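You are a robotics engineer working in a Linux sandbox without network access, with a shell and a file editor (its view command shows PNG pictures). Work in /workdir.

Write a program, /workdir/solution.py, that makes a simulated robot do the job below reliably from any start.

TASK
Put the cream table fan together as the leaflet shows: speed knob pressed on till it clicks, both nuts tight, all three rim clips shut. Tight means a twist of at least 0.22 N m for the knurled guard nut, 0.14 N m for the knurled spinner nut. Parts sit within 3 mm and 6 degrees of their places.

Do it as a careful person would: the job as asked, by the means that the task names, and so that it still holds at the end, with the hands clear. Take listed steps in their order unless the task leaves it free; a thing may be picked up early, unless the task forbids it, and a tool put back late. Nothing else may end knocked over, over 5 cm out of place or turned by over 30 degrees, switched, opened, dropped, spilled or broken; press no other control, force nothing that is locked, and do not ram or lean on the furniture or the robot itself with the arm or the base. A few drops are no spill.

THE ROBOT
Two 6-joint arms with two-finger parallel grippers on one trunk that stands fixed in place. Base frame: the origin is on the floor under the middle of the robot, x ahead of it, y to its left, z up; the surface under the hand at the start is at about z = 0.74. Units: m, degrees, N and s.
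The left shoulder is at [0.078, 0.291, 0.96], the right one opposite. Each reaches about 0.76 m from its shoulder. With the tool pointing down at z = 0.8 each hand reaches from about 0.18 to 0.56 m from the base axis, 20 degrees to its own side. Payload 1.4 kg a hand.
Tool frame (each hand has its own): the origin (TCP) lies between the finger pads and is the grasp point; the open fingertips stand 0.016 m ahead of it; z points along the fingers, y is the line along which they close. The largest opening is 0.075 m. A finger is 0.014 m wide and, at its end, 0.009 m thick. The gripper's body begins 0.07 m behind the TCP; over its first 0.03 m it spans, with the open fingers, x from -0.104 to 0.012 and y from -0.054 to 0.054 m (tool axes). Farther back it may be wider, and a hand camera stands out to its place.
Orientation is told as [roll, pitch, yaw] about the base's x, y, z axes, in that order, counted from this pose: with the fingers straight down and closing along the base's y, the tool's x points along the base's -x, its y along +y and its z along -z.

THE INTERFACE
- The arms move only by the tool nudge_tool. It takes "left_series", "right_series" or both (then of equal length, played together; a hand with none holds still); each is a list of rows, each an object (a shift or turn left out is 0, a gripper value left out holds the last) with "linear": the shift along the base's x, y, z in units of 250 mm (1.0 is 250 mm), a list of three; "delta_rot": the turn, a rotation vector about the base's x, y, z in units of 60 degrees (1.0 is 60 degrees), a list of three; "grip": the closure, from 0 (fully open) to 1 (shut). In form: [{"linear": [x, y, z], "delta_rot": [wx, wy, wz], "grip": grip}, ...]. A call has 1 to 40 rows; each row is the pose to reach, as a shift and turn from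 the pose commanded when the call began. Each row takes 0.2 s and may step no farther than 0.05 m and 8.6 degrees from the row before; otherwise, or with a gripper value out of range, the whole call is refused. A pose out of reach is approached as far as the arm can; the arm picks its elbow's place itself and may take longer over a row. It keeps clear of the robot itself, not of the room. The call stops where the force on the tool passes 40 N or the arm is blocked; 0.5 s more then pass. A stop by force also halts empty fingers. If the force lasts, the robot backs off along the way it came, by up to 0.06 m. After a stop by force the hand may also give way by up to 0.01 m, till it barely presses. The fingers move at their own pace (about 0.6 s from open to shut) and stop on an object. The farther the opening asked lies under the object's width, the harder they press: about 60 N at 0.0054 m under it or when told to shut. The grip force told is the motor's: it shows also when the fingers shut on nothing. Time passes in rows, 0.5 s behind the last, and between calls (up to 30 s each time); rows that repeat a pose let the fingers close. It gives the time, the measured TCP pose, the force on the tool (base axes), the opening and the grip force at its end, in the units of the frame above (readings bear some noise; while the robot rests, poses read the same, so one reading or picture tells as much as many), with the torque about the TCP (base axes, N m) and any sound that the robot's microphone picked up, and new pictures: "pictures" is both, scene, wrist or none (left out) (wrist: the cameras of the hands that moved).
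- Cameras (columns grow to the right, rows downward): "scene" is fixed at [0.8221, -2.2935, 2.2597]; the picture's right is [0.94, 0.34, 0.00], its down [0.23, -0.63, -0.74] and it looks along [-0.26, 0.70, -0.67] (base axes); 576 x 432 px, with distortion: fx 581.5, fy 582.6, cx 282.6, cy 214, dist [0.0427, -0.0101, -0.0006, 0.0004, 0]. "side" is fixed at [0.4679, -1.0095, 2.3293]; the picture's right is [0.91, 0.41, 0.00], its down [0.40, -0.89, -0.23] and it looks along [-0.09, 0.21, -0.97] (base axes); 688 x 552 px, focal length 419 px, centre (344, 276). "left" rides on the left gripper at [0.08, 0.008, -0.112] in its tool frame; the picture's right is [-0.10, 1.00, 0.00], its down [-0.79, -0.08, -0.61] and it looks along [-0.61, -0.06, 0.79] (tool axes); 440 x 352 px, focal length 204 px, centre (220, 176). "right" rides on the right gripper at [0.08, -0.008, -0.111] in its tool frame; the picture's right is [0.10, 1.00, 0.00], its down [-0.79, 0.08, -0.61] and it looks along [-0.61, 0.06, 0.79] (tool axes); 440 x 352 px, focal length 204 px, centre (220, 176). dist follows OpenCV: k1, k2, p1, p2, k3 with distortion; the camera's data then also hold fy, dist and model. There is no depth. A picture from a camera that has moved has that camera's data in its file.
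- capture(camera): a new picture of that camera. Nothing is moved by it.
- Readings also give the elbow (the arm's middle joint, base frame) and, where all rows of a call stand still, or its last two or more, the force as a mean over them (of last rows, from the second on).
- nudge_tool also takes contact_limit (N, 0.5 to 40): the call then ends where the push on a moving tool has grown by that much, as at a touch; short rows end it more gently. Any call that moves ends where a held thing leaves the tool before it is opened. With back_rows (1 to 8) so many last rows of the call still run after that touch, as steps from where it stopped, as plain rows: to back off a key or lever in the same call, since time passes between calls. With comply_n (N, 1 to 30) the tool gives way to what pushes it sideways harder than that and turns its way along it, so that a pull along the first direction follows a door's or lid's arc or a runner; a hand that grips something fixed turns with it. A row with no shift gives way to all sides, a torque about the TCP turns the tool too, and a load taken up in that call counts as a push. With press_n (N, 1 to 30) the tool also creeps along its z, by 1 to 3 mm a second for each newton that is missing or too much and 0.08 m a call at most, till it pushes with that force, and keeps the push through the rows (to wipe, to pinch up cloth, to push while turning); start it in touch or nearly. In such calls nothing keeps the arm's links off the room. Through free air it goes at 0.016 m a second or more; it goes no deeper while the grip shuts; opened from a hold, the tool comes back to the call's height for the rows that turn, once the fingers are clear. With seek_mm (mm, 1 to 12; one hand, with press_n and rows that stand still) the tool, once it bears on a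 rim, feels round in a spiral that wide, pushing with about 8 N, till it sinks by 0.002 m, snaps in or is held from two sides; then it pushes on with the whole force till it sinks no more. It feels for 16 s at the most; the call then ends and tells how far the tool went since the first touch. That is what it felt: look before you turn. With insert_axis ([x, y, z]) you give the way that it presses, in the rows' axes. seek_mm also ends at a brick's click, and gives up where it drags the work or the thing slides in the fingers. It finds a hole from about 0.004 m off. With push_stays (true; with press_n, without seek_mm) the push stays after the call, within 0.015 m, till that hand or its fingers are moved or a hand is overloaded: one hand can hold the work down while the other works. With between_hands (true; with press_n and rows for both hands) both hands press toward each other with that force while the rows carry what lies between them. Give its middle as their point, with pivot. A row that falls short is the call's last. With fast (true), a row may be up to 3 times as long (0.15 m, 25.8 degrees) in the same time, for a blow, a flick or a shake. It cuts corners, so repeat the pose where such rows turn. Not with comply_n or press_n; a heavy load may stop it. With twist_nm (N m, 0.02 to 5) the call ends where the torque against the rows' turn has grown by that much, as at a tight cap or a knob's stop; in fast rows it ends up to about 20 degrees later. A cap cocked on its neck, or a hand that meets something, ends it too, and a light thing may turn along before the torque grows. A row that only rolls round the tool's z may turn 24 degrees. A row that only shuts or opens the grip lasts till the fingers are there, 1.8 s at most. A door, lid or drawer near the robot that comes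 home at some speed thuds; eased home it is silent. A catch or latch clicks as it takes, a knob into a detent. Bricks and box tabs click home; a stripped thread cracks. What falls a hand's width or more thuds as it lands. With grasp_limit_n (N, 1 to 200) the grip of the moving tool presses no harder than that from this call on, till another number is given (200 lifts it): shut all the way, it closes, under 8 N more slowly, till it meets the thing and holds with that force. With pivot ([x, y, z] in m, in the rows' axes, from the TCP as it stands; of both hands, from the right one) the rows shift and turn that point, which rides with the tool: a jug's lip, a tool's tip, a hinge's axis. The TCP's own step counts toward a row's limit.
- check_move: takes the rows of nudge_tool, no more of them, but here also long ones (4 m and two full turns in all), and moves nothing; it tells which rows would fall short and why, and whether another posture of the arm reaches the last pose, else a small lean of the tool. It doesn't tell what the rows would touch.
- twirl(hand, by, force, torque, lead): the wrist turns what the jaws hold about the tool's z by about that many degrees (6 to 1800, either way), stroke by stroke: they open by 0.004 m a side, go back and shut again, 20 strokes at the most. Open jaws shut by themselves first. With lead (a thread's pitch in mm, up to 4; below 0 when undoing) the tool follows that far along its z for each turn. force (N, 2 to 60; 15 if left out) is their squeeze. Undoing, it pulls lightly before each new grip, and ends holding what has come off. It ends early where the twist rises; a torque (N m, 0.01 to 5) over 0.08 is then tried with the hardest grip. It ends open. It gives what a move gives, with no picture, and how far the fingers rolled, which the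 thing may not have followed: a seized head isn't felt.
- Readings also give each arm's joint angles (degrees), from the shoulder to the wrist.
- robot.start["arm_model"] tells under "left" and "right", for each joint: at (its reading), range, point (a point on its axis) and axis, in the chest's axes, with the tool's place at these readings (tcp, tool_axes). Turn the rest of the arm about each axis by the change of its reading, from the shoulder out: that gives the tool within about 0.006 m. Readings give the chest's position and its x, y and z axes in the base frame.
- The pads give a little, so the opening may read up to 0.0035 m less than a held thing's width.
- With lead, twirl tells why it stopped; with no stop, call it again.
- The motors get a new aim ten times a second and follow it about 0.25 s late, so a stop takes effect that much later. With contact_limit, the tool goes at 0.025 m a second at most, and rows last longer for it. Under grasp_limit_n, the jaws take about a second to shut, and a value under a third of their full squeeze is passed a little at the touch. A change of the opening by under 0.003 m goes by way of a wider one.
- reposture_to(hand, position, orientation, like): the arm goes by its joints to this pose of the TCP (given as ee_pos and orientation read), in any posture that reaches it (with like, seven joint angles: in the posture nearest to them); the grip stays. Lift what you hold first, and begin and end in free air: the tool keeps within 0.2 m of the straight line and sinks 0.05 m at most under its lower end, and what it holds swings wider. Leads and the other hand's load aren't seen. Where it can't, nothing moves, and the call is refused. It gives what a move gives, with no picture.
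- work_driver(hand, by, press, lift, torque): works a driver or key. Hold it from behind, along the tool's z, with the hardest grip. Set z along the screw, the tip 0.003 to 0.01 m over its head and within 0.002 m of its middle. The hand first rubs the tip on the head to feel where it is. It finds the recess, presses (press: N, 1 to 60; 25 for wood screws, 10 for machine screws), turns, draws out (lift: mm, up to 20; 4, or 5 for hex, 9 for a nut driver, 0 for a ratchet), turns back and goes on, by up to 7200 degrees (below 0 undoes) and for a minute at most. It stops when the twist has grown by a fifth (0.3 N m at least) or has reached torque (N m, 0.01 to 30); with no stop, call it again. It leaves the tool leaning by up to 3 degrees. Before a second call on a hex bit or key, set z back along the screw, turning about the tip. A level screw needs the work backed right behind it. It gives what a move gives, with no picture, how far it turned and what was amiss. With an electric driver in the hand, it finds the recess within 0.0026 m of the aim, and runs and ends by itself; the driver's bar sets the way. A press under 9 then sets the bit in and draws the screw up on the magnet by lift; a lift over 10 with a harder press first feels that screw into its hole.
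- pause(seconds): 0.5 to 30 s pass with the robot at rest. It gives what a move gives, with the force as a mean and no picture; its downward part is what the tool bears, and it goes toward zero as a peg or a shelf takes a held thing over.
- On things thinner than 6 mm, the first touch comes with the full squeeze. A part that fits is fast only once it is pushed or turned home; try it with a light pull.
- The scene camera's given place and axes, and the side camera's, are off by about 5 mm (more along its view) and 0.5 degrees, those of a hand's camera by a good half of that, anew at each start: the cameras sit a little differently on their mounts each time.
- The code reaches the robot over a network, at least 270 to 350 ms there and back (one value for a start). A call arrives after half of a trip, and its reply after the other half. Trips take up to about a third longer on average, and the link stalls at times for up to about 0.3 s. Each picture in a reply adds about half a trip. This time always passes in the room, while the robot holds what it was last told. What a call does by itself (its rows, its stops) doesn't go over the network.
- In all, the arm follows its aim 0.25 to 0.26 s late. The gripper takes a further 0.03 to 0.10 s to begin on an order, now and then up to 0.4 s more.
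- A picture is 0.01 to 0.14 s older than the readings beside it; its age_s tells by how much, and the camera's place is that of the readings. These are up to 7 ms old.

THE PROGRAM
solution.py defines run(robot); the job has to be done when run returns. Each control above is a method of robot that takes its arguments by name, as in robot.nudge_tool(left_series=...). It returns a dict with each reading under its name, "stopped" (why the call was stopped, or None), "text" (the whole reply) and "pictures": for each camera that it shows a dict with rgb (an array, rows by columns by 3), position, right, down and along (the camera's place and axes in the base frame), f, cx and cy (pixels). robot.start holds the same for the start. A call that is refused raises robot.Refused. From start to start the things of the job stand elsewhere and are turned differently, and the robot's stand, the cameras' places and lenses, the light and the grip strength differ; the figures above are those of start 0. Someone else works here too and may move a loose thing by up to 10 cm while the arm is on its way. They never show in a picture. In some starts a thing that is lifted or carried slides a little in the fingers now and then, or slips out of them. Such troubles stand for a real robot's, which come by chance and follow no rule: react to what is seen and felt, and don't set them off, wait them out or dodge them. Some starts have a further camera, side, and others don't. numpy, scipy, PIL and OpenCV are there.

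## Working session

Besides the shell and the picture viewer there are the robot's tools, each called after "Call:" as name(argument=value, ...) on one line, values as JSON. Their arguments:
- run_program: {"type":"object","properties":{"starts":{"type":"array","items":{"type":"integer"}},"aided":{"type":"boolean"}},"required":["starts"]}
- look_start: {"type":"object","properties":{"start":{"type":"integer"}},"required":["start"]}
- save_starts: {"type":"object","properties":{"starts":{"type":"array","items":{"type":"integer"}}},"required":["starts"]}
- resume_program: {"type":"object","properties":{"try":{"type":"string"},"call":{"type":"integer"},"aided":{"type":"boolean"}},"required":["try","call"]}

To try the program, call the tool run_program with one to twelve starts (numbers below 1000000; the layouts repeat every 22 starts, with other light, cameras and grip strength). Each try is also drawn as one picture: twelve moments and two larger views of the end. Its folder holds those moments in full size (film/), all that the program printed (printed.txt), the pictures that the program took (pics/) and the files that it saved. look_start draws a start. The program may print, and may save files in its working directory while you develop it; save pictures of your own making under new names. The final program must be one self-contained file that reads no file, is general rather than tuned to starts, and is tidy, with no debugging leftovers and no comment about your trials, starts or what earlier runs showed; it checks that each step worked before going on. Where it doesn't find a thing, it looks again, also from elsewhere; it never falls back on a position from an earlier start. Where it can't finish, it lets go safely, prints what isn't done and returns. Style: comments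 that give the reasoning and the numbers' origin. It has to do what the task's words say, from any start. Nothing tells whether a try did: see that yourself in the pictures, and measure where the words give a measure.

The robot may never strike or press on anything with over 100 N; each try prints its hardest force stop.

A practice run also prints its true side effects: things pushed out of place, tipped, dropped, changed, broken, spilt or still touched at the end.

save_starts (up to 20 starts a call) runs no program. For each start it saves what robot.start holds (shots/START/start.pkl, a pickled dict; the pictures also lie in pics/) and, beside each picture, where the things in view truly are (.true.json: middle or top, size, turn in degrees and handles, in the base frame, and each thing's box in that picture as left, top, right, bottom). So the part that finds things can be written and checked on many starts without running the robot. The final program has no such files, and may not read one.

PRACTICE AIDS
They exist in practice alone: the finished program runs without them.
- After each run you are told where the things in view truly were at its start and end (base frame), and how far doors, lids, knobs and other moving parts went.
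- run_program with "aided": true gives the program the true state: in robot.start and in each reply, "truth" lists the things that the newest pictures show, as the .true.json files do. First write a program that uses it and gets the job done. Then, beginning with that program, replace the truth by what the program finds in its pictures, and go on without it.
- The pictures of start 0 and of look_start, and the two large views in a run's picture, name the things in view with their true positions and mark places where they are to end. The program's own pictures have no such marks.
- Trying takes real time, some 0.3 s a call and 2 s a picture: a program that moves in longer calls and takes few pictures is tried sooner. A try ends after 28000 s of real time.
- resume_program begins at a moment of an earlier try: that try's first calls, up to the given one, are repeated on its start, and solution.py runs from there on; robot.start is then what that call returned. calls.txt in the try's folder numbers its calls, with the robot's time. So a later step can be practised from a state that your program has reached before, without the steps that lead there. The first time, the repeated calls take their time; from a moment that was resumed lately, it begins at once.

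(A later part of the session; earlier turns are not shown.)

Call:
run_program(starts=[86,87,98,109,101,102,103,104,105,106,107,108], aided=true)

```text
start 86: the program ran to its end; ended at 125 s after 71 calls; force stops 0; side effects: none; picture: runs/031_start86/film.png
truly, at the start (base frame, m): cream table fan middle [0.484, -0.139, 0.841], turned -39.0 degrees; rear guard middle [0.61, -0.28, 0.757], turned -139.0 degrees; blue propeller middle [0.727, -0.087, 0.753], turned 5.0 degrees; front guard middle [0.376, 0.093, 0.768], turned -45.0 degrees; speed knob middle [0.492, 0.198, 0.749], turned -55.0 degrees; knurled guard nut middle [0.64, 0.049, 0.747], turned -178.0 degrees; knurled spinner nut middle [0.532, 0.018, 0.749], turned -76.0 degrees; red plug middle [0.182, 0.391, 0.746], turned -45.0 degrees; red plug middle [0.21, 0.363, 0.746], turned -45.0 degrees; yellow plug middle [0.239, 0.335, 0.746], turned -45.0 degrees; yellow plug middle [0.267, 0.306, 0.746], turned -45.0 degrees; red plug middle [0.295, 0.278, 0.746], turned -45.0 degrees; red plug middle [0.324, 0.25, 0.746], turned -45.0 degrees; red test lead middle [0.104, 0.284, 0.742]; yellow test lead middle [0.16, 0.228, 0.742]; red test lead middle [0.217, 0.171, 0.742]
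truly, at the end (base frame, m): cream table fan middle [0.484, -0.139, 0.841], turned -39.0 degrees; rear guard middle [0.61, -0.28, 0.757], turned -139.0 degrees; blue propeller middle [0.727, -0.087, 0.753], turned 5.0 degrees; front guard middle [0.376, 0.093, 0.768], turned -45.0 degrees; speed knob middle [0.492, 0.198, 0.749], turned -55.0 degrees; knurled guard nut middle [0.64, 0.049, 0.747], turned -178.0 degrees; knurled spinner nut middle [0.532, 0.018, 0.749], turned -76.0 degrees; yellow plug middle [0.239, 0.335, 0.746], turned -45.0 degrees; red plug middle [0.21, 0.363, 0.746], turned -45.0 degrees; yellow plug middle [0.267, 0.306, 0.746], turned -45.0 degrees; red plug middle [0.295, 0.278, 0.746], turned -45.0 degrees; red plug middle [0.324, 0.25, 0.746], turned -45.0 degrees; yellow test lead middle [0.16, 0.228, 0.742]; red test lead middle [0.217, 0.171, 0.742]; left rim clip middle [0.276, 0.119, 0.748], turned to 110.0 degrees (shut 0.0, open 110.0); back rim clip middle [0.449, 0.166, 0.748], turned to 110.0 degrees (shut 0.0, open 110.0)
truly, parts that move: left rim clip turns from 0 (shut) to 110 (open) degrees: 110 at the start, 110 to 110 on the way, 110 at the end; back rim clip turns from 0 (shut) to 110 (open) degrees: 110 at the start, 110 to 110 on the way, 110 at the end; right rim clip turns from 0 (shut) to 110 (open) degrees: 110 at the start, 110 to 110 on the way, 110 at the end
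ended early: lost
calls 71 clock 125.2 real 228 cpu 33

start 87: the program ran to its end; ended at 131 s after 71 calls; force stops 0; side effects: none; picture: runs/031_start87/film.png
truly, at the start (base frame, m): cream table fan middle [0.506, -0.032, 0.841], turned 138.0 degrees; rear guard middle [0.583, -0.212, 0.757], turned -45.0 degrees; blue propeller middle [0.731, -0.108, 0.753], turned 43.0 degrees; front guard middle [0.304, 0.08, 0.768], turned -36.0 degrees; speed knob middle [0.423, 0.303, 0.749], turned 68.0 degrees; knurled guard nut middle [0.508, 0.162, 0.747], turned -115.0 degrees; knurled spinner nut middle [0.43, 0.214, 0.749], turned 138.0 degrees; back rim clip middle [0.365, 0.163, 0.748], turned to 110.0 degrees (shut 0.0, open 110.0); red plug middle [0.288, 0.285, 0.746], turned -45.0 degrees; left rim clip middle [0.201, 0.09, 0.748], turned to 110.0 degrees (shut 0.0, open 110.0); red test lead middle [0.181, 0.207, 0.742]; red plug middle [0.26, 0.314, 0.746], turned -45.0 degrees; yellow plug middle [0.232, 0.342, 0.746], turned -45.0 degrees; right rim clip middle [0.346, -0.015, 0.748], turned to 110.0 degrees (shut 0.0, open 110.0); yellow test lead middle [0.124, 0.263, 0.742]; yellow plug middle [0.203, 0.37, 0.746], turned -45.0 degrees
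truly, at the end (base frame, m): cream table fan middle [0.506, -0.032, 0.841], turned 138.0 degrees; rear guard middle [0.583, -0.212, 0.757], turned -45.0 degrees; blue propeller middle [0.731, -0.108, 0.753], turned 43.0 degrees; front guard middle [0.304, 0.08, 0.768], turned -36.0 degrees; speed knob middle [0.423, 0.303, 0.749], turned 68.0 degrees; knurled guard nut middle [0.508, 0.162, 0.747], turned -115.0 degrees; knurled spinner nut middle [0.43, 0.214, 0.749], turned 138.0 degrees; yellow plug middle [0.232, 0.342, 0.746], turned -45.0 degrees; red plug middle [0.26, 0.314, 0.746], turned -45.0 degrees; red plug middle [0.288, 0.285, 0.746], turned -45.0 degrees; yellow test lead middle [0.124, 0.263, 0.742]; red test lead middle [0.181, 0.207, 0.742]; back rim clip middle [0.365, 0.163, 0.748], turned to 110.0 degrees (shut 0.0, open 110.0); red test lead middle [-0.045, 0.433, 0.742]
truly, parts that move: back rim clip turns from 0 (shut) to 110 (open) degrees: 110 at the start, 110 to 110 on the way, 110 at the end; left rim clip turns from 0 (shut) to 110 (open) degrees: 110 at the start, 110 to 110 on the way, 110 at the end; right rim clip turns from 0 (shut) to 110 (open) degrees: 110 at the start, 110 to 110 on the way, 110 at the end
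ended early: lost
calls 71 clock 130.6 real 192 cpu 21

start 98: the program ran to its end; ended at 131 s after 71 calls; force stops 0; side effects: none; picture: runs/031_start98/film.png
truly, at the start (base frame, m): cream table fan middle [0.504, -0.042, 0.841], turned 140.0 degrees; rear guard middle [0.64, -0.206, 0.757], turned 116.0 degrees; blue propeller middle [0.726, 0.003, 0.753], turned -46.0 degrees; front guard middle [0.317, 0.109, 0.768], turned -40.0 degrees; speed knob middle [0.399, 0.263, 0.749], turned 145.0 degrees; knurled guard nut middle [0.592, 0.076, 0.747], turned -34.0 degrees; knurled spinner nut middle [0.482, 0.169, 0.749], turned 146.0 degrees; back rim clip middle [0.384, 0.188, 0.748], turned to 110.0 degrees (shut 0.0, open 110.0); red plug middle [0.324, 0.321, 0.746], turned -45.0 degrees; red test lead middle [0.217, 0.242, 0.742]; red plug middle [0.295, 0.349, 0.746], turned -45.0 degrees; left rim clip middle [0.215, 0.128, 0.748], turned to 110.0 degrees (shut 0.0, open 110.0); yellow plug middle [0.267, 0.377, 0.746], turned -45.0 degrees; yellow test lead middle [0.16, 0.299, 0.742]; yellow plug middle [0.239, 0.405, 0.746], turned -45.0 degrees; right rim clip middle [0.352, 0.012, 0.748], turned to 110.0 degrees (shut 0.0, open 110.0)
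truly, at the end (base frame, m): cream table fan middle [0.504, -0.042, 0.841], turned 140.0 degrees; rear guard middle [0.64, -0.206, 0.757], turned 116.0 degrees; blue propeller middle [0.726, 0.003, 0.753], turned -46.0 degrees; front guard middle [0.317, 0.109, 0.768], turned -40.0 degrees; speed knob middle [0.399, 0.263, 0.749], turned 145.0 degrees; knurled guard nut middle [0.592, 0.076, 0.747], turned -34.0 degrees; knurled spinner nut middle [0.482, 0.169, 0.749], turned 146.0 degrees; yellow plug middle [0.267, 0.377, 0.746], turned -45.0 degrees; yellow plug middle [0.239, 0.405, 0.746], turned -45.0 degrees; red plug middle [0.295, 0.349, 0.746], turned -45.0 degrees; red plug middle [0.21, 0.434, 0.746], turned -45.0 degrees; red plug middle [0.324, 0.321, 0.746], turned -45.0 degrees; red plug middle [0.182, 0.462, 0.746], turned -45.0 degrees; yellow test lead middle [0.16, 0.299, 0.742]; red test lead middle [0.217, 0.242, 0.742]; black plug middle [0.154, 0.49, 0.746], turned -45.0 degrees
truly, parts that move: back rim clip turns from 0 (shut) to 110 (open) degrees: 110 at the start, 110 to 110 on the way, 110 at the end; left rim clip turns from 0 (shut) to 110 (open) degrees: 110 at the start, 110 to 110 on the way, 110 at the end; right rim clip turns from 0 (shut) to 110 (open) degrees: 110 at the start, 110 to 110 on the way, 110 at the end
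ended early: lost
calls 71 clock 130.4 real 213 cpu 28

start 109: the program ran to its end; ended at 131 s after 71 calls; force stops 0; side effects: none; picture: runs/031_start109/film.png
truly, at the start (base frame, m): cream table fan middle [0.506, -0.032, 0.841], turned 138.0 degrees; rear guard middle [0.583, -0.212, 0.757], turned -45.0 degrees; blue propeller middle [0.731, -0.108, 0.753], turned 43.0 degrees; front guard middle [0.304, 0.08, 0.768], turned -36.0 degrees; speed knob middle [0.423, 0.303, 0.749], turned 68.0 degrees; knurled guard nut middle [0.508, 0.162, 0.747], turned -115.0 degrees; knurled spinner nut middle [0.43, 0.214, 0.749], turned 138.0 degrees; back rim clip middle [0.365, 0.163, 0.748], turned to 110.0 degrees (shut 0.0, open 110.0); red plug middle [0.288, 0.285, 0.746], turned -45.0 degrees; left rim clip middle [0.201, 0.09, 0.748], turned to 110.0 degrees (shut 0.0, open 110.0); red test lead middle [0.181, 0.207, 0.742]; red plug middle [0.26, 0.314, 0.746], turned -45.0 degrees; yellow plug middle [0.232, 0.342, 0.746], turned -45.0 degrees; right rim clip middle [0.346, -0.015, 0.748], turned to 110.0 degrees (shut 0.0, open 110.0); yellow test lead middle [0.124, 0.263, 0.742]; yellow plug middle [0.203, 0.37, 0.746], turned -45.0 degrees
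truly, at the end (base frame, m): cream table fan middle [0.506, -0.032, 0.841], turned 138.0 degrees; rear guard middle [0.583, -0.212, 0.757], turned -45.0 degrees; blue propeller middle [0.731, -0.108, 0.753], turned 43.0 degrees; front guard middle [0.304, 0.08, 0.768], turned -36.0 degrees; speed knob middle [0.423, 0.303, 0.749], turned 68.0 degrees; knurled guard nut middle [0.508, 0.162, 0.747], turned -115.0 degrees; knurled spinner nut middle [0.43, 0.214, 0.749], turned 138.0 degrees; yellow plug middle [0.232, 0.342, 0.746], turned -45.0 degrees; yellow plug middle [0.203, 0.37, 0.746], turned -45.0 degrees; red plug middle [0.26, 0.314, 0.746], turned -45.0 degrees; red plug middle [0.175, 0.398, 0.746], turned -45.0 degrees; red plug middle [0.288, 0.285, 0.746], turned -45.0 degrees; red plug middle [0.147, 0.427, 0.746], turned -45.0 degrees; yellow test lead middle [0.124, 0.263, 0.742]; red test lead middle [0.181, 0.207, 0.742]; back rim clip middle [0.365, 0.163, 0.748], turned to 110.0 degrees (shut 0.0, open 110.0)
truly, parts that move: back rim clip turns from 0 (shut) to 110 (open) degrees: 110 at the start, 110 to 110 on the way, 110 at the end; left rim clip turns from 0 (shut) to 110 (open) degrees: 110 at the start, 110 to 110 on the way, 110 at the end; right rim clip turns from 0 (shut) to 110 (open) degrees: 110 at the start, 110 to 110 on the way, 110 at the end
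ended early: lost
calls 71 clock 131.0 real 219 cpu 31

start 101: the program ran to its end; ended at 127 s after 71 calls; force stops 0; side effects: none; picture: runs/031_start101/film.png
truly, at the start (base frame, m): cream table fan middle [0.513, -0.152, 0.841], turned -34.0 degrees; rear guard middle [0.648, -0.304, 0.757], turned -47.0 degrees; blue propeller middle [0.698, -0.062, 0.753], turned 138.0 degrees; front guard middle [0.41, 0.076, 0.768], turned -44.0 degrees; speed knob middle [0.496, 0.239, 0.749], turned -139.0 degrees; knurled guard nut middle [0.607, 0.013, 0.747], turned -55.0 degrees; knurled spinner nut middle [0.579, 0.125, 0.749], turned -149.0 degrees; left rim clip middle [0.31, 0.101, 0.748], turned to 110.0 degrees (shut 0.0, open 110.0); red test lead middle [0.252, 0.136, 0.742]; red plug middle [0.359, 0.214, 0.746], turned -45.0 degrees; red plug middle [0.331, 0.243, 0.746], turned -45.0 degrees; yellow plug middle [0.302, 0.271, 0.746], turned -45.0 degrees; yellow test lead middle [0.195, 0.193, 0.742]; yellow plug middle [0.274, 0.299, 0.746], turned -45.0 degrees; red plug middle [0.246, 0.328, 0.746], turned -45.0 degrees; red test lead middle [0.139, 0.249, 0.742]
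truly, at the end (base frame, m): cream table fan middle [0.513, -0.152, 0.841], turned -34.0 degrees; rear guard middle [0.648, -0.304, 0.757], turned -47.0 degrees; blue propeller middle [0.698, -0.062, 0.753], turned 138.0 degrees; front guard middle [0.41, 0.076, 0.768], turned -44.0 degrees; speed knob middle [0.496, 0.239, 0.749], turned -139.0 degrees; knurled guard nut middle [0.607, 0.013, 0.747], turned -55.0 degrees; knurled spinner nut middle [0.579, 0.125, 0.749], turned -149.0 degrees; yellow plug middle [0.274, 0.299, 0.746], turned -45.0 degrees; yellow plug middle [0.302, 0.271, 0.746], turned -45.0 degrees; red plug middle [0.331, 0.243, 0.746], turned -45.0 degrees; red test lead middle [0.139, 0.249, 0.742]; red plug middle [0.359, 0.214, 0.746], turned -45.0 degrees; yellow test lead middle [0.195, 0.193, 0.742]; red test lead middle [0.252, 0.136, 0.742]; back rim clip middle [0.482, 0.15, 0.748], turned to 110.0 degrees (shut 0.0, open 110.0)
truly, parts that move: left rim clip turns from 0 (shut) to 110 (open) degrees: 110 at the start, 110 to 110 on the way, 110 at the end; back rim clip turns from 0 (shut) to 110 (open) degrees: 110 at the start, 110 to 110 on the way, 110 at the end; right rim clip turns from 0 (shut) to 110 (open) degrees: 110 at the start, 110 to 110 on the way, 110 at the end
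ended early: lost
calls 71 clock 127.0 real 201 cpu 27

start 102: the program ran to its end; ended at 129 s after 71 calls; force stops 0; side effects: none; picture: runs/031_start102/film.png
truly, at the start (base frame, m): cream table fan middle [0.421, -0.08, 0.841], turned -47.0 degrees; rear guard middle [0.554, -0.196, 0.757], turned -47.0 degrees; blue propeller middle [0.691, -0.051, 0.753], turned 5.0 degrees; front guard middle [0.294, 0.073, 0.768], turned -48.0 degrees; speed knob middle [0.533, 0.03, 0.749], turned 38.0 degrees; knurled guard nut middle [0.538, 0.122, 0.747], turned -60.0 degrees; knurled spinner nut middle [0.454, 0.156, 0.749], turned -84.0 degrees; right rim clip middle [0.316, -0.028, 0.748], turned to 110.0 degrees (shut 0.0, open 110.0); red plug middle [0.175, 0.398, 0.746], turned -45.0 degrees; yellow plug middle [0.203, 0.37, 0.746], turned -45.0 degrees; yellow plug middle [0.232, 0.342, 0.746], turned -45.0 degrees; red plug middle [0.26, 0.314, 0.746], turned -45.0 degrees; red plug middle [0.288, 0.285, 0.746], turned -45.0 degrees; yellow test lead middle [0.124, 0.263, 0.742]; left rim clip middle [0.196, 0.105, 0.748], turned to 110.0 degrees (shut 0.0, open 110.0); red test lead middle [0.181, 0.207, 0.742]
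truly, at the end (base frame, m): cream table fan middle [0.421, -0.08, 0.841], turned -47.0 degrees; rear guard middle [0.554, -0.196, 0.757], turned -47.0 degrees; blue propeller middle [0.691, -0.051, 0.753], turned 5.0 degrees; front guard middle [0.294, 0.073, 0.768], turned -48.0 degrees; speed knob middle [0.533, 0.03, 0.749], turned 38.0 degrees; knurled guard nut middle [0.538, 0.122, 0.747], turned -60.0 degrees; knurled spinner nut middle [0.454, 0.156, 0.749], turned -84.0 degrees; yellow test lead middle [0.124, 0.263, 0.742]; red test lead middle [0.181, 0.207, 0.742]; back rim clip middle [0.371, 0.142, 0.748], turned to 110.0 degrees (shut 0.0, open 110.0)
truly, parts that move: right rim clip turns from 0 (shut) to 110 (open) degrees: 110 at the start, 110 to 110 on the way, 110 at the end; left rim clip turns from 0 (shut) to 110 (open) degrees: 110 at the start, 110 to 110 on the way, 110 at the end; back rim clip turns from 0 (shut) to 110 (open) degrees: 110 at the start, 110 to 110 on the way, 110 at the end
ended early: lost
calls 71 clock 129.2 real 198 cpu 25

start 103: the program ran to its end; ended at 132 s after 71 calls; force stops 0; side effects: none; picture: runs/031_start103/film.png
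truly, at the start (base frame, m): cream table fan middle [0.453, -0.055, 0.841], turned -40.0 degrees; rear guard middle [0.553, -0.207, 0.757], turned -44.0 degrees; blue propeller middle [0.691, -0.051, 0.753], turned 5.0 degrees; front guard middle [0.287, 0.096, 0.768], turned -57.0 degrees; speed knob middle [0.516, 0.126, 0.749], turned 110.0 degrees; knurled guard nut middle [0.485, 0.306, 0.747], turned -97.0 degrees; knurled spinner nut middle [0.475, 0.206, 0.749], turned 122.0 degrees; red plug middle [0.175, 0.398, 0.746], turned -45.0 degrees; yellow plug middle [0.203, 0.37, 0.746], turned -45.0 degrees; red plug middle [0.147, 0.427, 0.746], turned -45.0 degrees; yellow plug middle [0.232, 0.342, 0.746], turned -45.0 degrees; red plug middle [0.26, 0.314, 0.746], turned -45.0 degrees; red plug middle [0.288, 0.285, 0.746], turned -45.0 degrees; yellow test lead middle [0.124, 0.263, 0.742]; red test lead middle [0.181, 0.207, 0.742]; left rim clip middle [0.195, 0.144, 0.748], turned to 110.0 degrees (shut 0.0, open 110.0)
truly, at the end (base frame, m): cream table fan middle [0.453, -0.055, 0.841], turned -40.0 degrees; rear guard middle [0.553, -0.207, 0.757], turned -44.0 degrees; blue propeller middle [0.691, -0.051, 0.753], turned 5.0 degrees; front guard middle [0.287, 0.096, 0.768], turned -57.0 degrees; speed knob middle [0.516, 0.126, 0.749], turned 110.0 degrees; knurled guard nut middle [0.485, 0.306, 0.747], turned -97.0 degrees; knurled spinner nut middle [0.475, 0.206, 0.749], turned 122.0 degrees; yellow plug middle [0.203, 0.37, 0.746], turned -45.0 degrees; red plug middle [0.175, 0.398, 0.746], turned -45.0 degrees; red plug middle [0.288, 0.285, 0.746], turned -45.0 degrees; yellow test lead middle [0.124, 0.263, 0.742]; red test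 lead middle [0.181, 0.207, 0.742]; left rim clip middle [0.195, 0.144, 0.748], turned to 110.0 degrees (shut 0.0, open 110.0); back rim clip middle [0.374, 0.152, 0.748], turned to 110.0 degrees (shut 0.0, open 110.0)
truly, parts that move: left rim clip turns from 0 (shut) to 110 (open) degrees: 110 at the start, 110 to 110 on the way, 110 at the end; back rim clip turns from 0 (shut) to 110 (open) degrees: 110 at the start, 110 to 110 on the way, 110 at the end; right rim clip turns from 0 (shut) to 110 (open) degrees: 110 at the start, 110 to 110 on the way, 110 at the end
ended early: lost
calls 71 clock 132.1 real 207 cpu 23

start 104: the program ran to its end; ended at 128 s after 71 calls; force stops 0; side effects: none; picture: runs/031_start104/film.png
truly, at the start (base frame, m): cream table fan middle [0.441, -0.065, 0.841], turned -43.0 degrees; rear guard middle [0.583, -0.234, 0.757], turned -41.0 degrees; blue propeller middle [0.691, -0.051, 0.753], turned 5.0 degrees; front guard middle [0.327, 0.102, 0.768], turned -45.0 degrees; speed knob middle [0.501, 0.115, 0.749], turned -78.0 degrees; knurled guard nut middle [0.517, 0.192, 0.747], turned 154.0 degrees; knurled spinner nut middle [0.549, 0.044, 0.749], turned -79.0 degrees; left rim clip middle [0.227, 0.129, 0.748], turned to 110.0 degrees (shut 0.0, open 110.0); back rim clip middle [0.4, 0.175, 0.748], turned to 110.0 degrees (shut 0.0, open 110.0); red plug middle [0.288, 0.285, 0.746], turned -45.0 degrees; red test lead middle [0.181, 0.207, 0.742]; right rim clip middle [0.354, 0.002, 0.748], turned to 110.0 degrees (shut 0.0, open 110.0); red plug middle [0.26, 0.314, 0.746], turned -45.0 degrees; yellow plug middle [0.232, 0.342, 0.746], turned -45.0 degrees; yellow test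 lead middle [0.124, 0.263, 0.742]; yellow plug middle [0.203, 0.37, 0.746], turned -45.0 degrees
truly, at the end (base frame, m): cream table fan middle [0.441, -0.065, 0.841], turned -43.0 degrees; rear guard middle [0.583, -0.234, 0.757], turned -41.0 degrees; blue propeller middle [0.691, -0.051, 0.753], turned 5.0 degrees; front guard middle [0.327, 0.102, 0.768], turned -45.0 degrees; speed knob middle [0.501, 0.115, 0.749], turned -78.0 degrees; knurled guard nut middle [0.517, 0.192, 0.747], turned 154.0 degrees; knurled spinner nut middle [0.549, 0.044, 0.749], turned -79.0 degrees; yellow plug middle [0.232, 0.342, 0.746], turned -45.0 degrees; yellow plug middle [0.203, 0.37, 0.746], turned -45.0 degrees; red plug middle [0.26, 0.314, 0.746], turned -45.0 degrees; red plug middle [0.175, 0.398, 0.746], turned -45.0 degrees; red plug middle [0.288, 0.285, 0.746], turned -45.0 degrees; red plug middle [0.147, 0.427, 0.746], turned -45.0 degrees; yellow test lead middle [0.124, 0.263, 0.742]; red test lead middle [0.181, 0.207, 0.742]; back rim clip middle [0.4, 0.175, 0.748], turned to 110.0 degrees (shut 0.0, open 110.0)
truly, parts that move: left rim clip turns from 0 (shut) to 110 (open) degrees: 110 at the start, 110 to 110 on the way, 110 at the end; back rim clip turns from 0 (shut) to 110 (open) degrees: 110 at the start, 110 to 110 on the way, 110 at the end; right rim clip turns from 0 (shut) to 110 (open) degrees: 110 at the start, 110 to 110 on the way, 110 at the end
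ended early: lost
calls 71 clock 128.1 real 202 cpu 27

start 105: the program ran to its end; ended at 127 s after 71 calls; force stops 0; side effects: none; picture: runs/031_start105/film.png
truly, at the start (base frame, m): cream table fan middle [0.523, -0.164, 0.841], turned -47.0 degrees; rear guard middle [0.674, -0.29, 0.757], turned -44.0 degrees; blue propeller middle [0.673, -0.026, 0.753], turned -47.0 degrees; front guard middle [0.403, 0.017, 0.768], turned -36.0 degrees; speed knob middle [0.431, 0.192, 0.749], turned -147.0 degrees; knurled guard nut middle [0.51, 0.181, 0.747], turned 150.0 degrees; knurled spinner nut middle [0.593, 0.075, 0.749], turned 173.0 degrees; red test lead middle [0.252, 0.136, 0.742]; red plug middle [0.359, 0.214, 0.746], turned -45.0 degrees; red plug middle [0.331, 0.243, 0.746], turned -45.0 degrees; left rim clip middle [0.3, 0.028, 0.748], turned to 110.0 degrees (shut 0.0, open 110.0); yellow plug middle [0.302, 0.271, 0.746], turned -45.0 degrees; yellow test lead middle [0.195, 0.193, 0.742]; back rim clip middle [0.464, 0.101, 0.748], turned to 110.0 degrees (shut 0.0, open 110.0); yellow plug middle [0.274, 0.299, 0.746], turned -45.0 degrees; right rim clip middle [0.445, -0.077, 0.748], turned to 110.0 degrees (shut 0.0, open 110.0)
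truly, at the end (base frame, m): cream table fan middle [0.523, -0.164, 0.841], turned -47.0 degrees; rear guard middle [0.674, -0.29, 0.757], turned -44.0 degrees; blue propeller middle [0.673, -0.026, 0.753], turned -47.0 degrees; front guard middle [0.403, 0.017, 0.768], turned -36.0 degrees; speed knob middle [0.431, 0.192, 0.749], turned -147.0 degrees; knurled guard nut middle [0.51, 0.181, 0.747], turned 150.0 degrees; knurled spinner nut middle [0.593, 0.075, 0.749], turned 173.0 degrees; red plug middle [0.246, 0.328, 0.746], turned -45.0 degrees; yellow plug middle [0.302, 0.271, 0.746], turned -45.0 degrees; red plug middle [0.331, 0.243, 0.746], turned -45.0 degrees; red plug middle [0.359, 0.214, 0.746], turned -45.0 degrees; yellow test lead middle [0.195, 0.193, 0.742]; red test lead middle [0.252, 0.136, 0.742]; back rim clip middle [0.464, 0.101, 0.748], turned to 110.0 degrees (shut 0.0, open 110.0)
truly, parts that move: left rim clip turns from 0 (shut) to 110 (open) degrees: 110 at the start, 110 to 110 on the way, 110 at the end; back rim clip turns from 0 (shut) to 110 (open) degrees: 110 at the start, 110 to 110 on the way, 110 at the end; right rim clip turns from 0 (shut) to 110 (open) degrees: 110 at the start, 110 to 110 on the way, 110 at the end
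ended early: lost
calls 71 clock 127.0 real 218 cpu 31

start 106: the program ran to its end; ended at 130 s after 71 calls; force stops 0; side effects: none; picture: runs/031_start106/film.png
truly, at the start (base frame, m): cream table fan middle [0.514, -0.169, 0.841], turned -41.0 degrees; rear guard middle [0.653, -0.283, 0.757], turned -45.0 degrees; blue propeller middle [0.762, -0.122, 0.753], turned 5.0 degrees; front guard middle [0.379, -0.024, 0.768], turned -39.0 degrees; speed knob middle [0.612, 0.017, 0.749], turned 176.0 degrees; knurled guard nut middle [0.534, 0.145, 0.747], turned 175.0 degrees; knurled spinner nut middle [0.532, 0.036, 0.749], turned 40.0 degrees; red plug middle [0.217, 0.356, 0.746], turned -45.0 degrees; black plug middle [0.189, 0.384, 0.746], turned -45.0 degrees; red plug middle [0.246, 0.328, 0.746], turned -45.0 degrees; yellow plug middle [0.274, 0.299, 0.746], turned -45.0 degrees; right rim clip middle [0.416, -0.12, 0.748], turned to 110.0 degrees (shut 0.0, open 110.0); yellow plug middle [0.302, 0.271, 0.746], turned -45.0 degrees; left rim clip middle [0.276, -0.007, 0.748], turned to 110.0 degrees (shut 0.0, open 110.0); red plug middle [0.331, 0.243, 0.746], turned -45.0 degrees; red plug middle [0.359, 0.214, 0.746], turned -45.0 degrees
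truly, at the end (base frame, m): cream table fan middle [0.514, -0.169, 0.841], turned -41.0 degrees; rear guard middle [0.653, -0.283, 0.757], turned -45.0 degrees; blue propeller middle [0.762, -0.122, 0.753], turned 5.0 degrees; front guard middle [0.379, -0.024, 0.768], turned -39.0 degrees; speed knob middle [0.612, 0.017, 0.749], turned 176.0 degrees; knurled guard nut middle [0.534, 0.145, 0.747], turned 175.0 degrees; knurled spinner nut middle [0.532, 0.036, 0.749], turned 40.0 degrees; yellow plug middle [0.302, 0.271, 0.746], turned -45.0 degrees; red plug middle [0.331, 0.243, 0.746], turned -45.0 degrees; red test lead middle [0.139, 0.249, 0.742]; red plug middle [0.359, 0.214, 0.746], turned -45.0 degrees; yellow test lead middle [0.195, 0.193, 0.742]; red test lead middle [0.252, 0.136, 0.742]; right rim clip middle [0.416, -0.12, 0.748], turned to 110.0 degrees (shut 0.0, open 110.0)
truly, parts that move: right rim clip turns from 0 (shut) to 110 (open) degrees: 110 at the start, 110 to 110 on the way, 110 at the end; left rim clip turns from 0 (shut) to 110 (open) degrees: 110 at the start, 110 to 110 on the way, 110 at the end; back rim clip turns from 0 (shut) to 110 (open) degrees: 110 at the start, 110 to 110 on the way, 110 at the end
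ended early: lost
calls 71 clock 129.8 real 220 cpu 28

start 107: the program ran to its end; ended at 126 s after 71 calls; force stops 0; side effects: none; picture: runs/031_start107/film.png
truly, at the start (base frame, m): cream table fan middle [0.442, -0.075, 0.841], turned -53.0 degrees; rear guard middle [0.57, -0.223, 0.757], turned -45.0 degrees; blue propeller middle [0.641, 0.001, 0.753], turned 44.0 degrees; front guard middle [0.288, 0.078, 0.768], turned -49.0 degrees; speed knob middle [0.477, 0.2, 0.749], turned 117.0 degrees; knurled guard nut middle [0.515, 0.156, 0.747], turned 38.0 degrees; knurled spinner nut middle [0.414, 0.173, 0.749], turned -78.0 degrees; right rim clip middle [0.308, -0.024, 0.748], turned to 110.0 degrees (shut 0.0, open 110.0); red plug middle [0.175, 0.398, 0.746], turned -45.0 degrees; red plug middle [0.147, 0.427, 0.746], turned -45.0 degrees; yellow plug middle [0.203, 0.37, 0.746], turned -45.0 degrees; yellow plug middle [0.232, 0.342, 0.746], turned -45.0 degrees; red plug middle [0.26, 0.314, 0.746], turned -45.0 degrees; red plug middle [0.288, 0.285, 0.746], turned -45.0 degrees; left rim clip middle [0.19, 0.112, 0.748], turned to 110.0 degrees (shut 0.0, open 110.0); yellow test lead middle [0.124, 0.263, 0.742]
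truly, at the end (base frame, m): cream table fan middle [0.442, -0.075, 0.841], turned -53.0 degrees; rear guard middle [0.57, -0.223, 0.757], turned -45.0 degrees; blue propeller middle [0.641, 0.001, 0.753], turned 44.0 degrees; front guard middle [0.288, 0.078, 0.768], turned -49.0 degrees; speed knob middle [0.477, 0.2, 0.749], turned 117.0 degrees; knurled guard nut middle [0.515, 0.156, 0.747], turned 38.0 degrees; knurled spinner nut middle [0.414, 0.173, 0.749], turned -78.0 degrees; yellow plug middle [0.232, 0.342, 0.746], turned -45.0 degrees; red plug middle [0.26, 0.314, 0.746], turned -45.0 degrees; red plug middle [0.288, 0.285, 0.746], turned -45.0 degrees; yellow test lead middle [0.124, 0.263, 0.742]; red test lead middle [0.181, 0.207, 0.742]; back rim clip middle [0.366, 0.146, 0.748], turned to 110.0 degrees (shut 0.0, open 110.0); left rim clip middle [0.19, 0.112, 0.748], turned to 110.0 degrees (shut 0.0, open 110.0)
truly, parts that move: right rim clip turns from 0 (shut) to 110 (open) degrees: 110 at the start, 110 to 110 on the way, 110 at the end; left rim clip turns from 0 (shut) to 110 (open) degrees: 110 at the start, 110 to 110 on the way, 110 at the end; back rim clip turns from 0 (shut) to 110 (open) degrees: 110 at the start, 110 to 110 on the way, 110 at the end
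ended early: lost
calls 71 clock 125.6 real 218 cpu 27

start 108: the program ran to its end; ended at 130 s after 71 calls; force stops 0; side effects: none; picture: runs/031_start108/film.png
truly, at the start (base frame, m): cream table fan middle [0.484, -0.139, 0.841], turned -39.0 degrees; rear guard middle [0.61, -0.28, 0.757], turned -139.0 degrees; blue propeller middle [0.727, -0.087, 0.753], turned 5.0 degrees; front guard middle [0.376, 0.093, 0.768], turned -45.0 degrees; speed knob middle [0.492, 0.198, 0.749], turned -55.0 degrees; knurled guard nut middle [0.64, 0.049, 0.747], turned -178.0 degrees; knurled spinner nut middle [0.532, 0.018, 0.749], turned -76.0 degrees; red plug middle [0.182, 0.391, 0.746], turned -45.0 degrees; red plug middle [0.21, 0.363, 0.746], turned -45.0 degrees; yellow plug middle [0.239, 0.335, 0.746], turned -45.0 degrees; yellow plug middle [0.267, 0.306, 0.746], turned -45.0 degrees; red plug middle [0.295, 0.278, 0.746], turned -45.0 degrees; right rim clip middle [0.403, -0.007, 0.748], turned to 110.0 degrees (shut 0.0, open 110.0); red plug middle [0.324, 0.25, 0.746], turned -45.0 degrees; red test lead middle [0.104, 0.284, 0.742]; yellow test lead middle [0.16, 0.228, 0.742]
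truly, at the end (base frame, m): cream table fan middle [0.484, -0.139, 0.841], turned -39.0 degrees; rear guard middle [0.61, -0.28, 0.757], turned -139.0 degrees; blue propeller middle [0.727, -0.087, 0.753], turned 5.0 degrees; front guard middle [0.376, 0.093, 0.768], turned -45.0 degrees; speed knob middle [0.492, 0.198, 0.749], turned -55.0 degrees; knurled guard nut middle [0.64, 0.049, 0.747], turned -178.0 degrees; knurled spinner nut middle [0.532, 0.018, 0.749], turned -76.0 degrees; red plug middle [0.324, 0.25, 0.746], turned -45.0 degrees; yellow test lead middle [0.16, 0.228, 0.742]; red test lead middle [0.104, 0.284, 0.742]; red test lead middle [0.217, 0.171, 0.742]; back rim clip middle [0.449, 0.166, 0.748], turned to 110.0 degrees (shut 0.0, open 110.0)
truly, parts that move: right rim clip turns from 0 (shut) to 110 (open) degrees: 110 at the start, 110 to 110 on the way, 110 at the end; left rim clip turns from 0 (shut) to 110 (open) degrees: 110 at the start, 110 to 110 on the way, 110 at the end; back rim clip turns from 0 (shut) to 110 (open) degrees: 110 at the start, 110 to 110 on the way, 110 at the end
ended early: lost
calls 71 clock 129.8 real 202 cpu 26
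```

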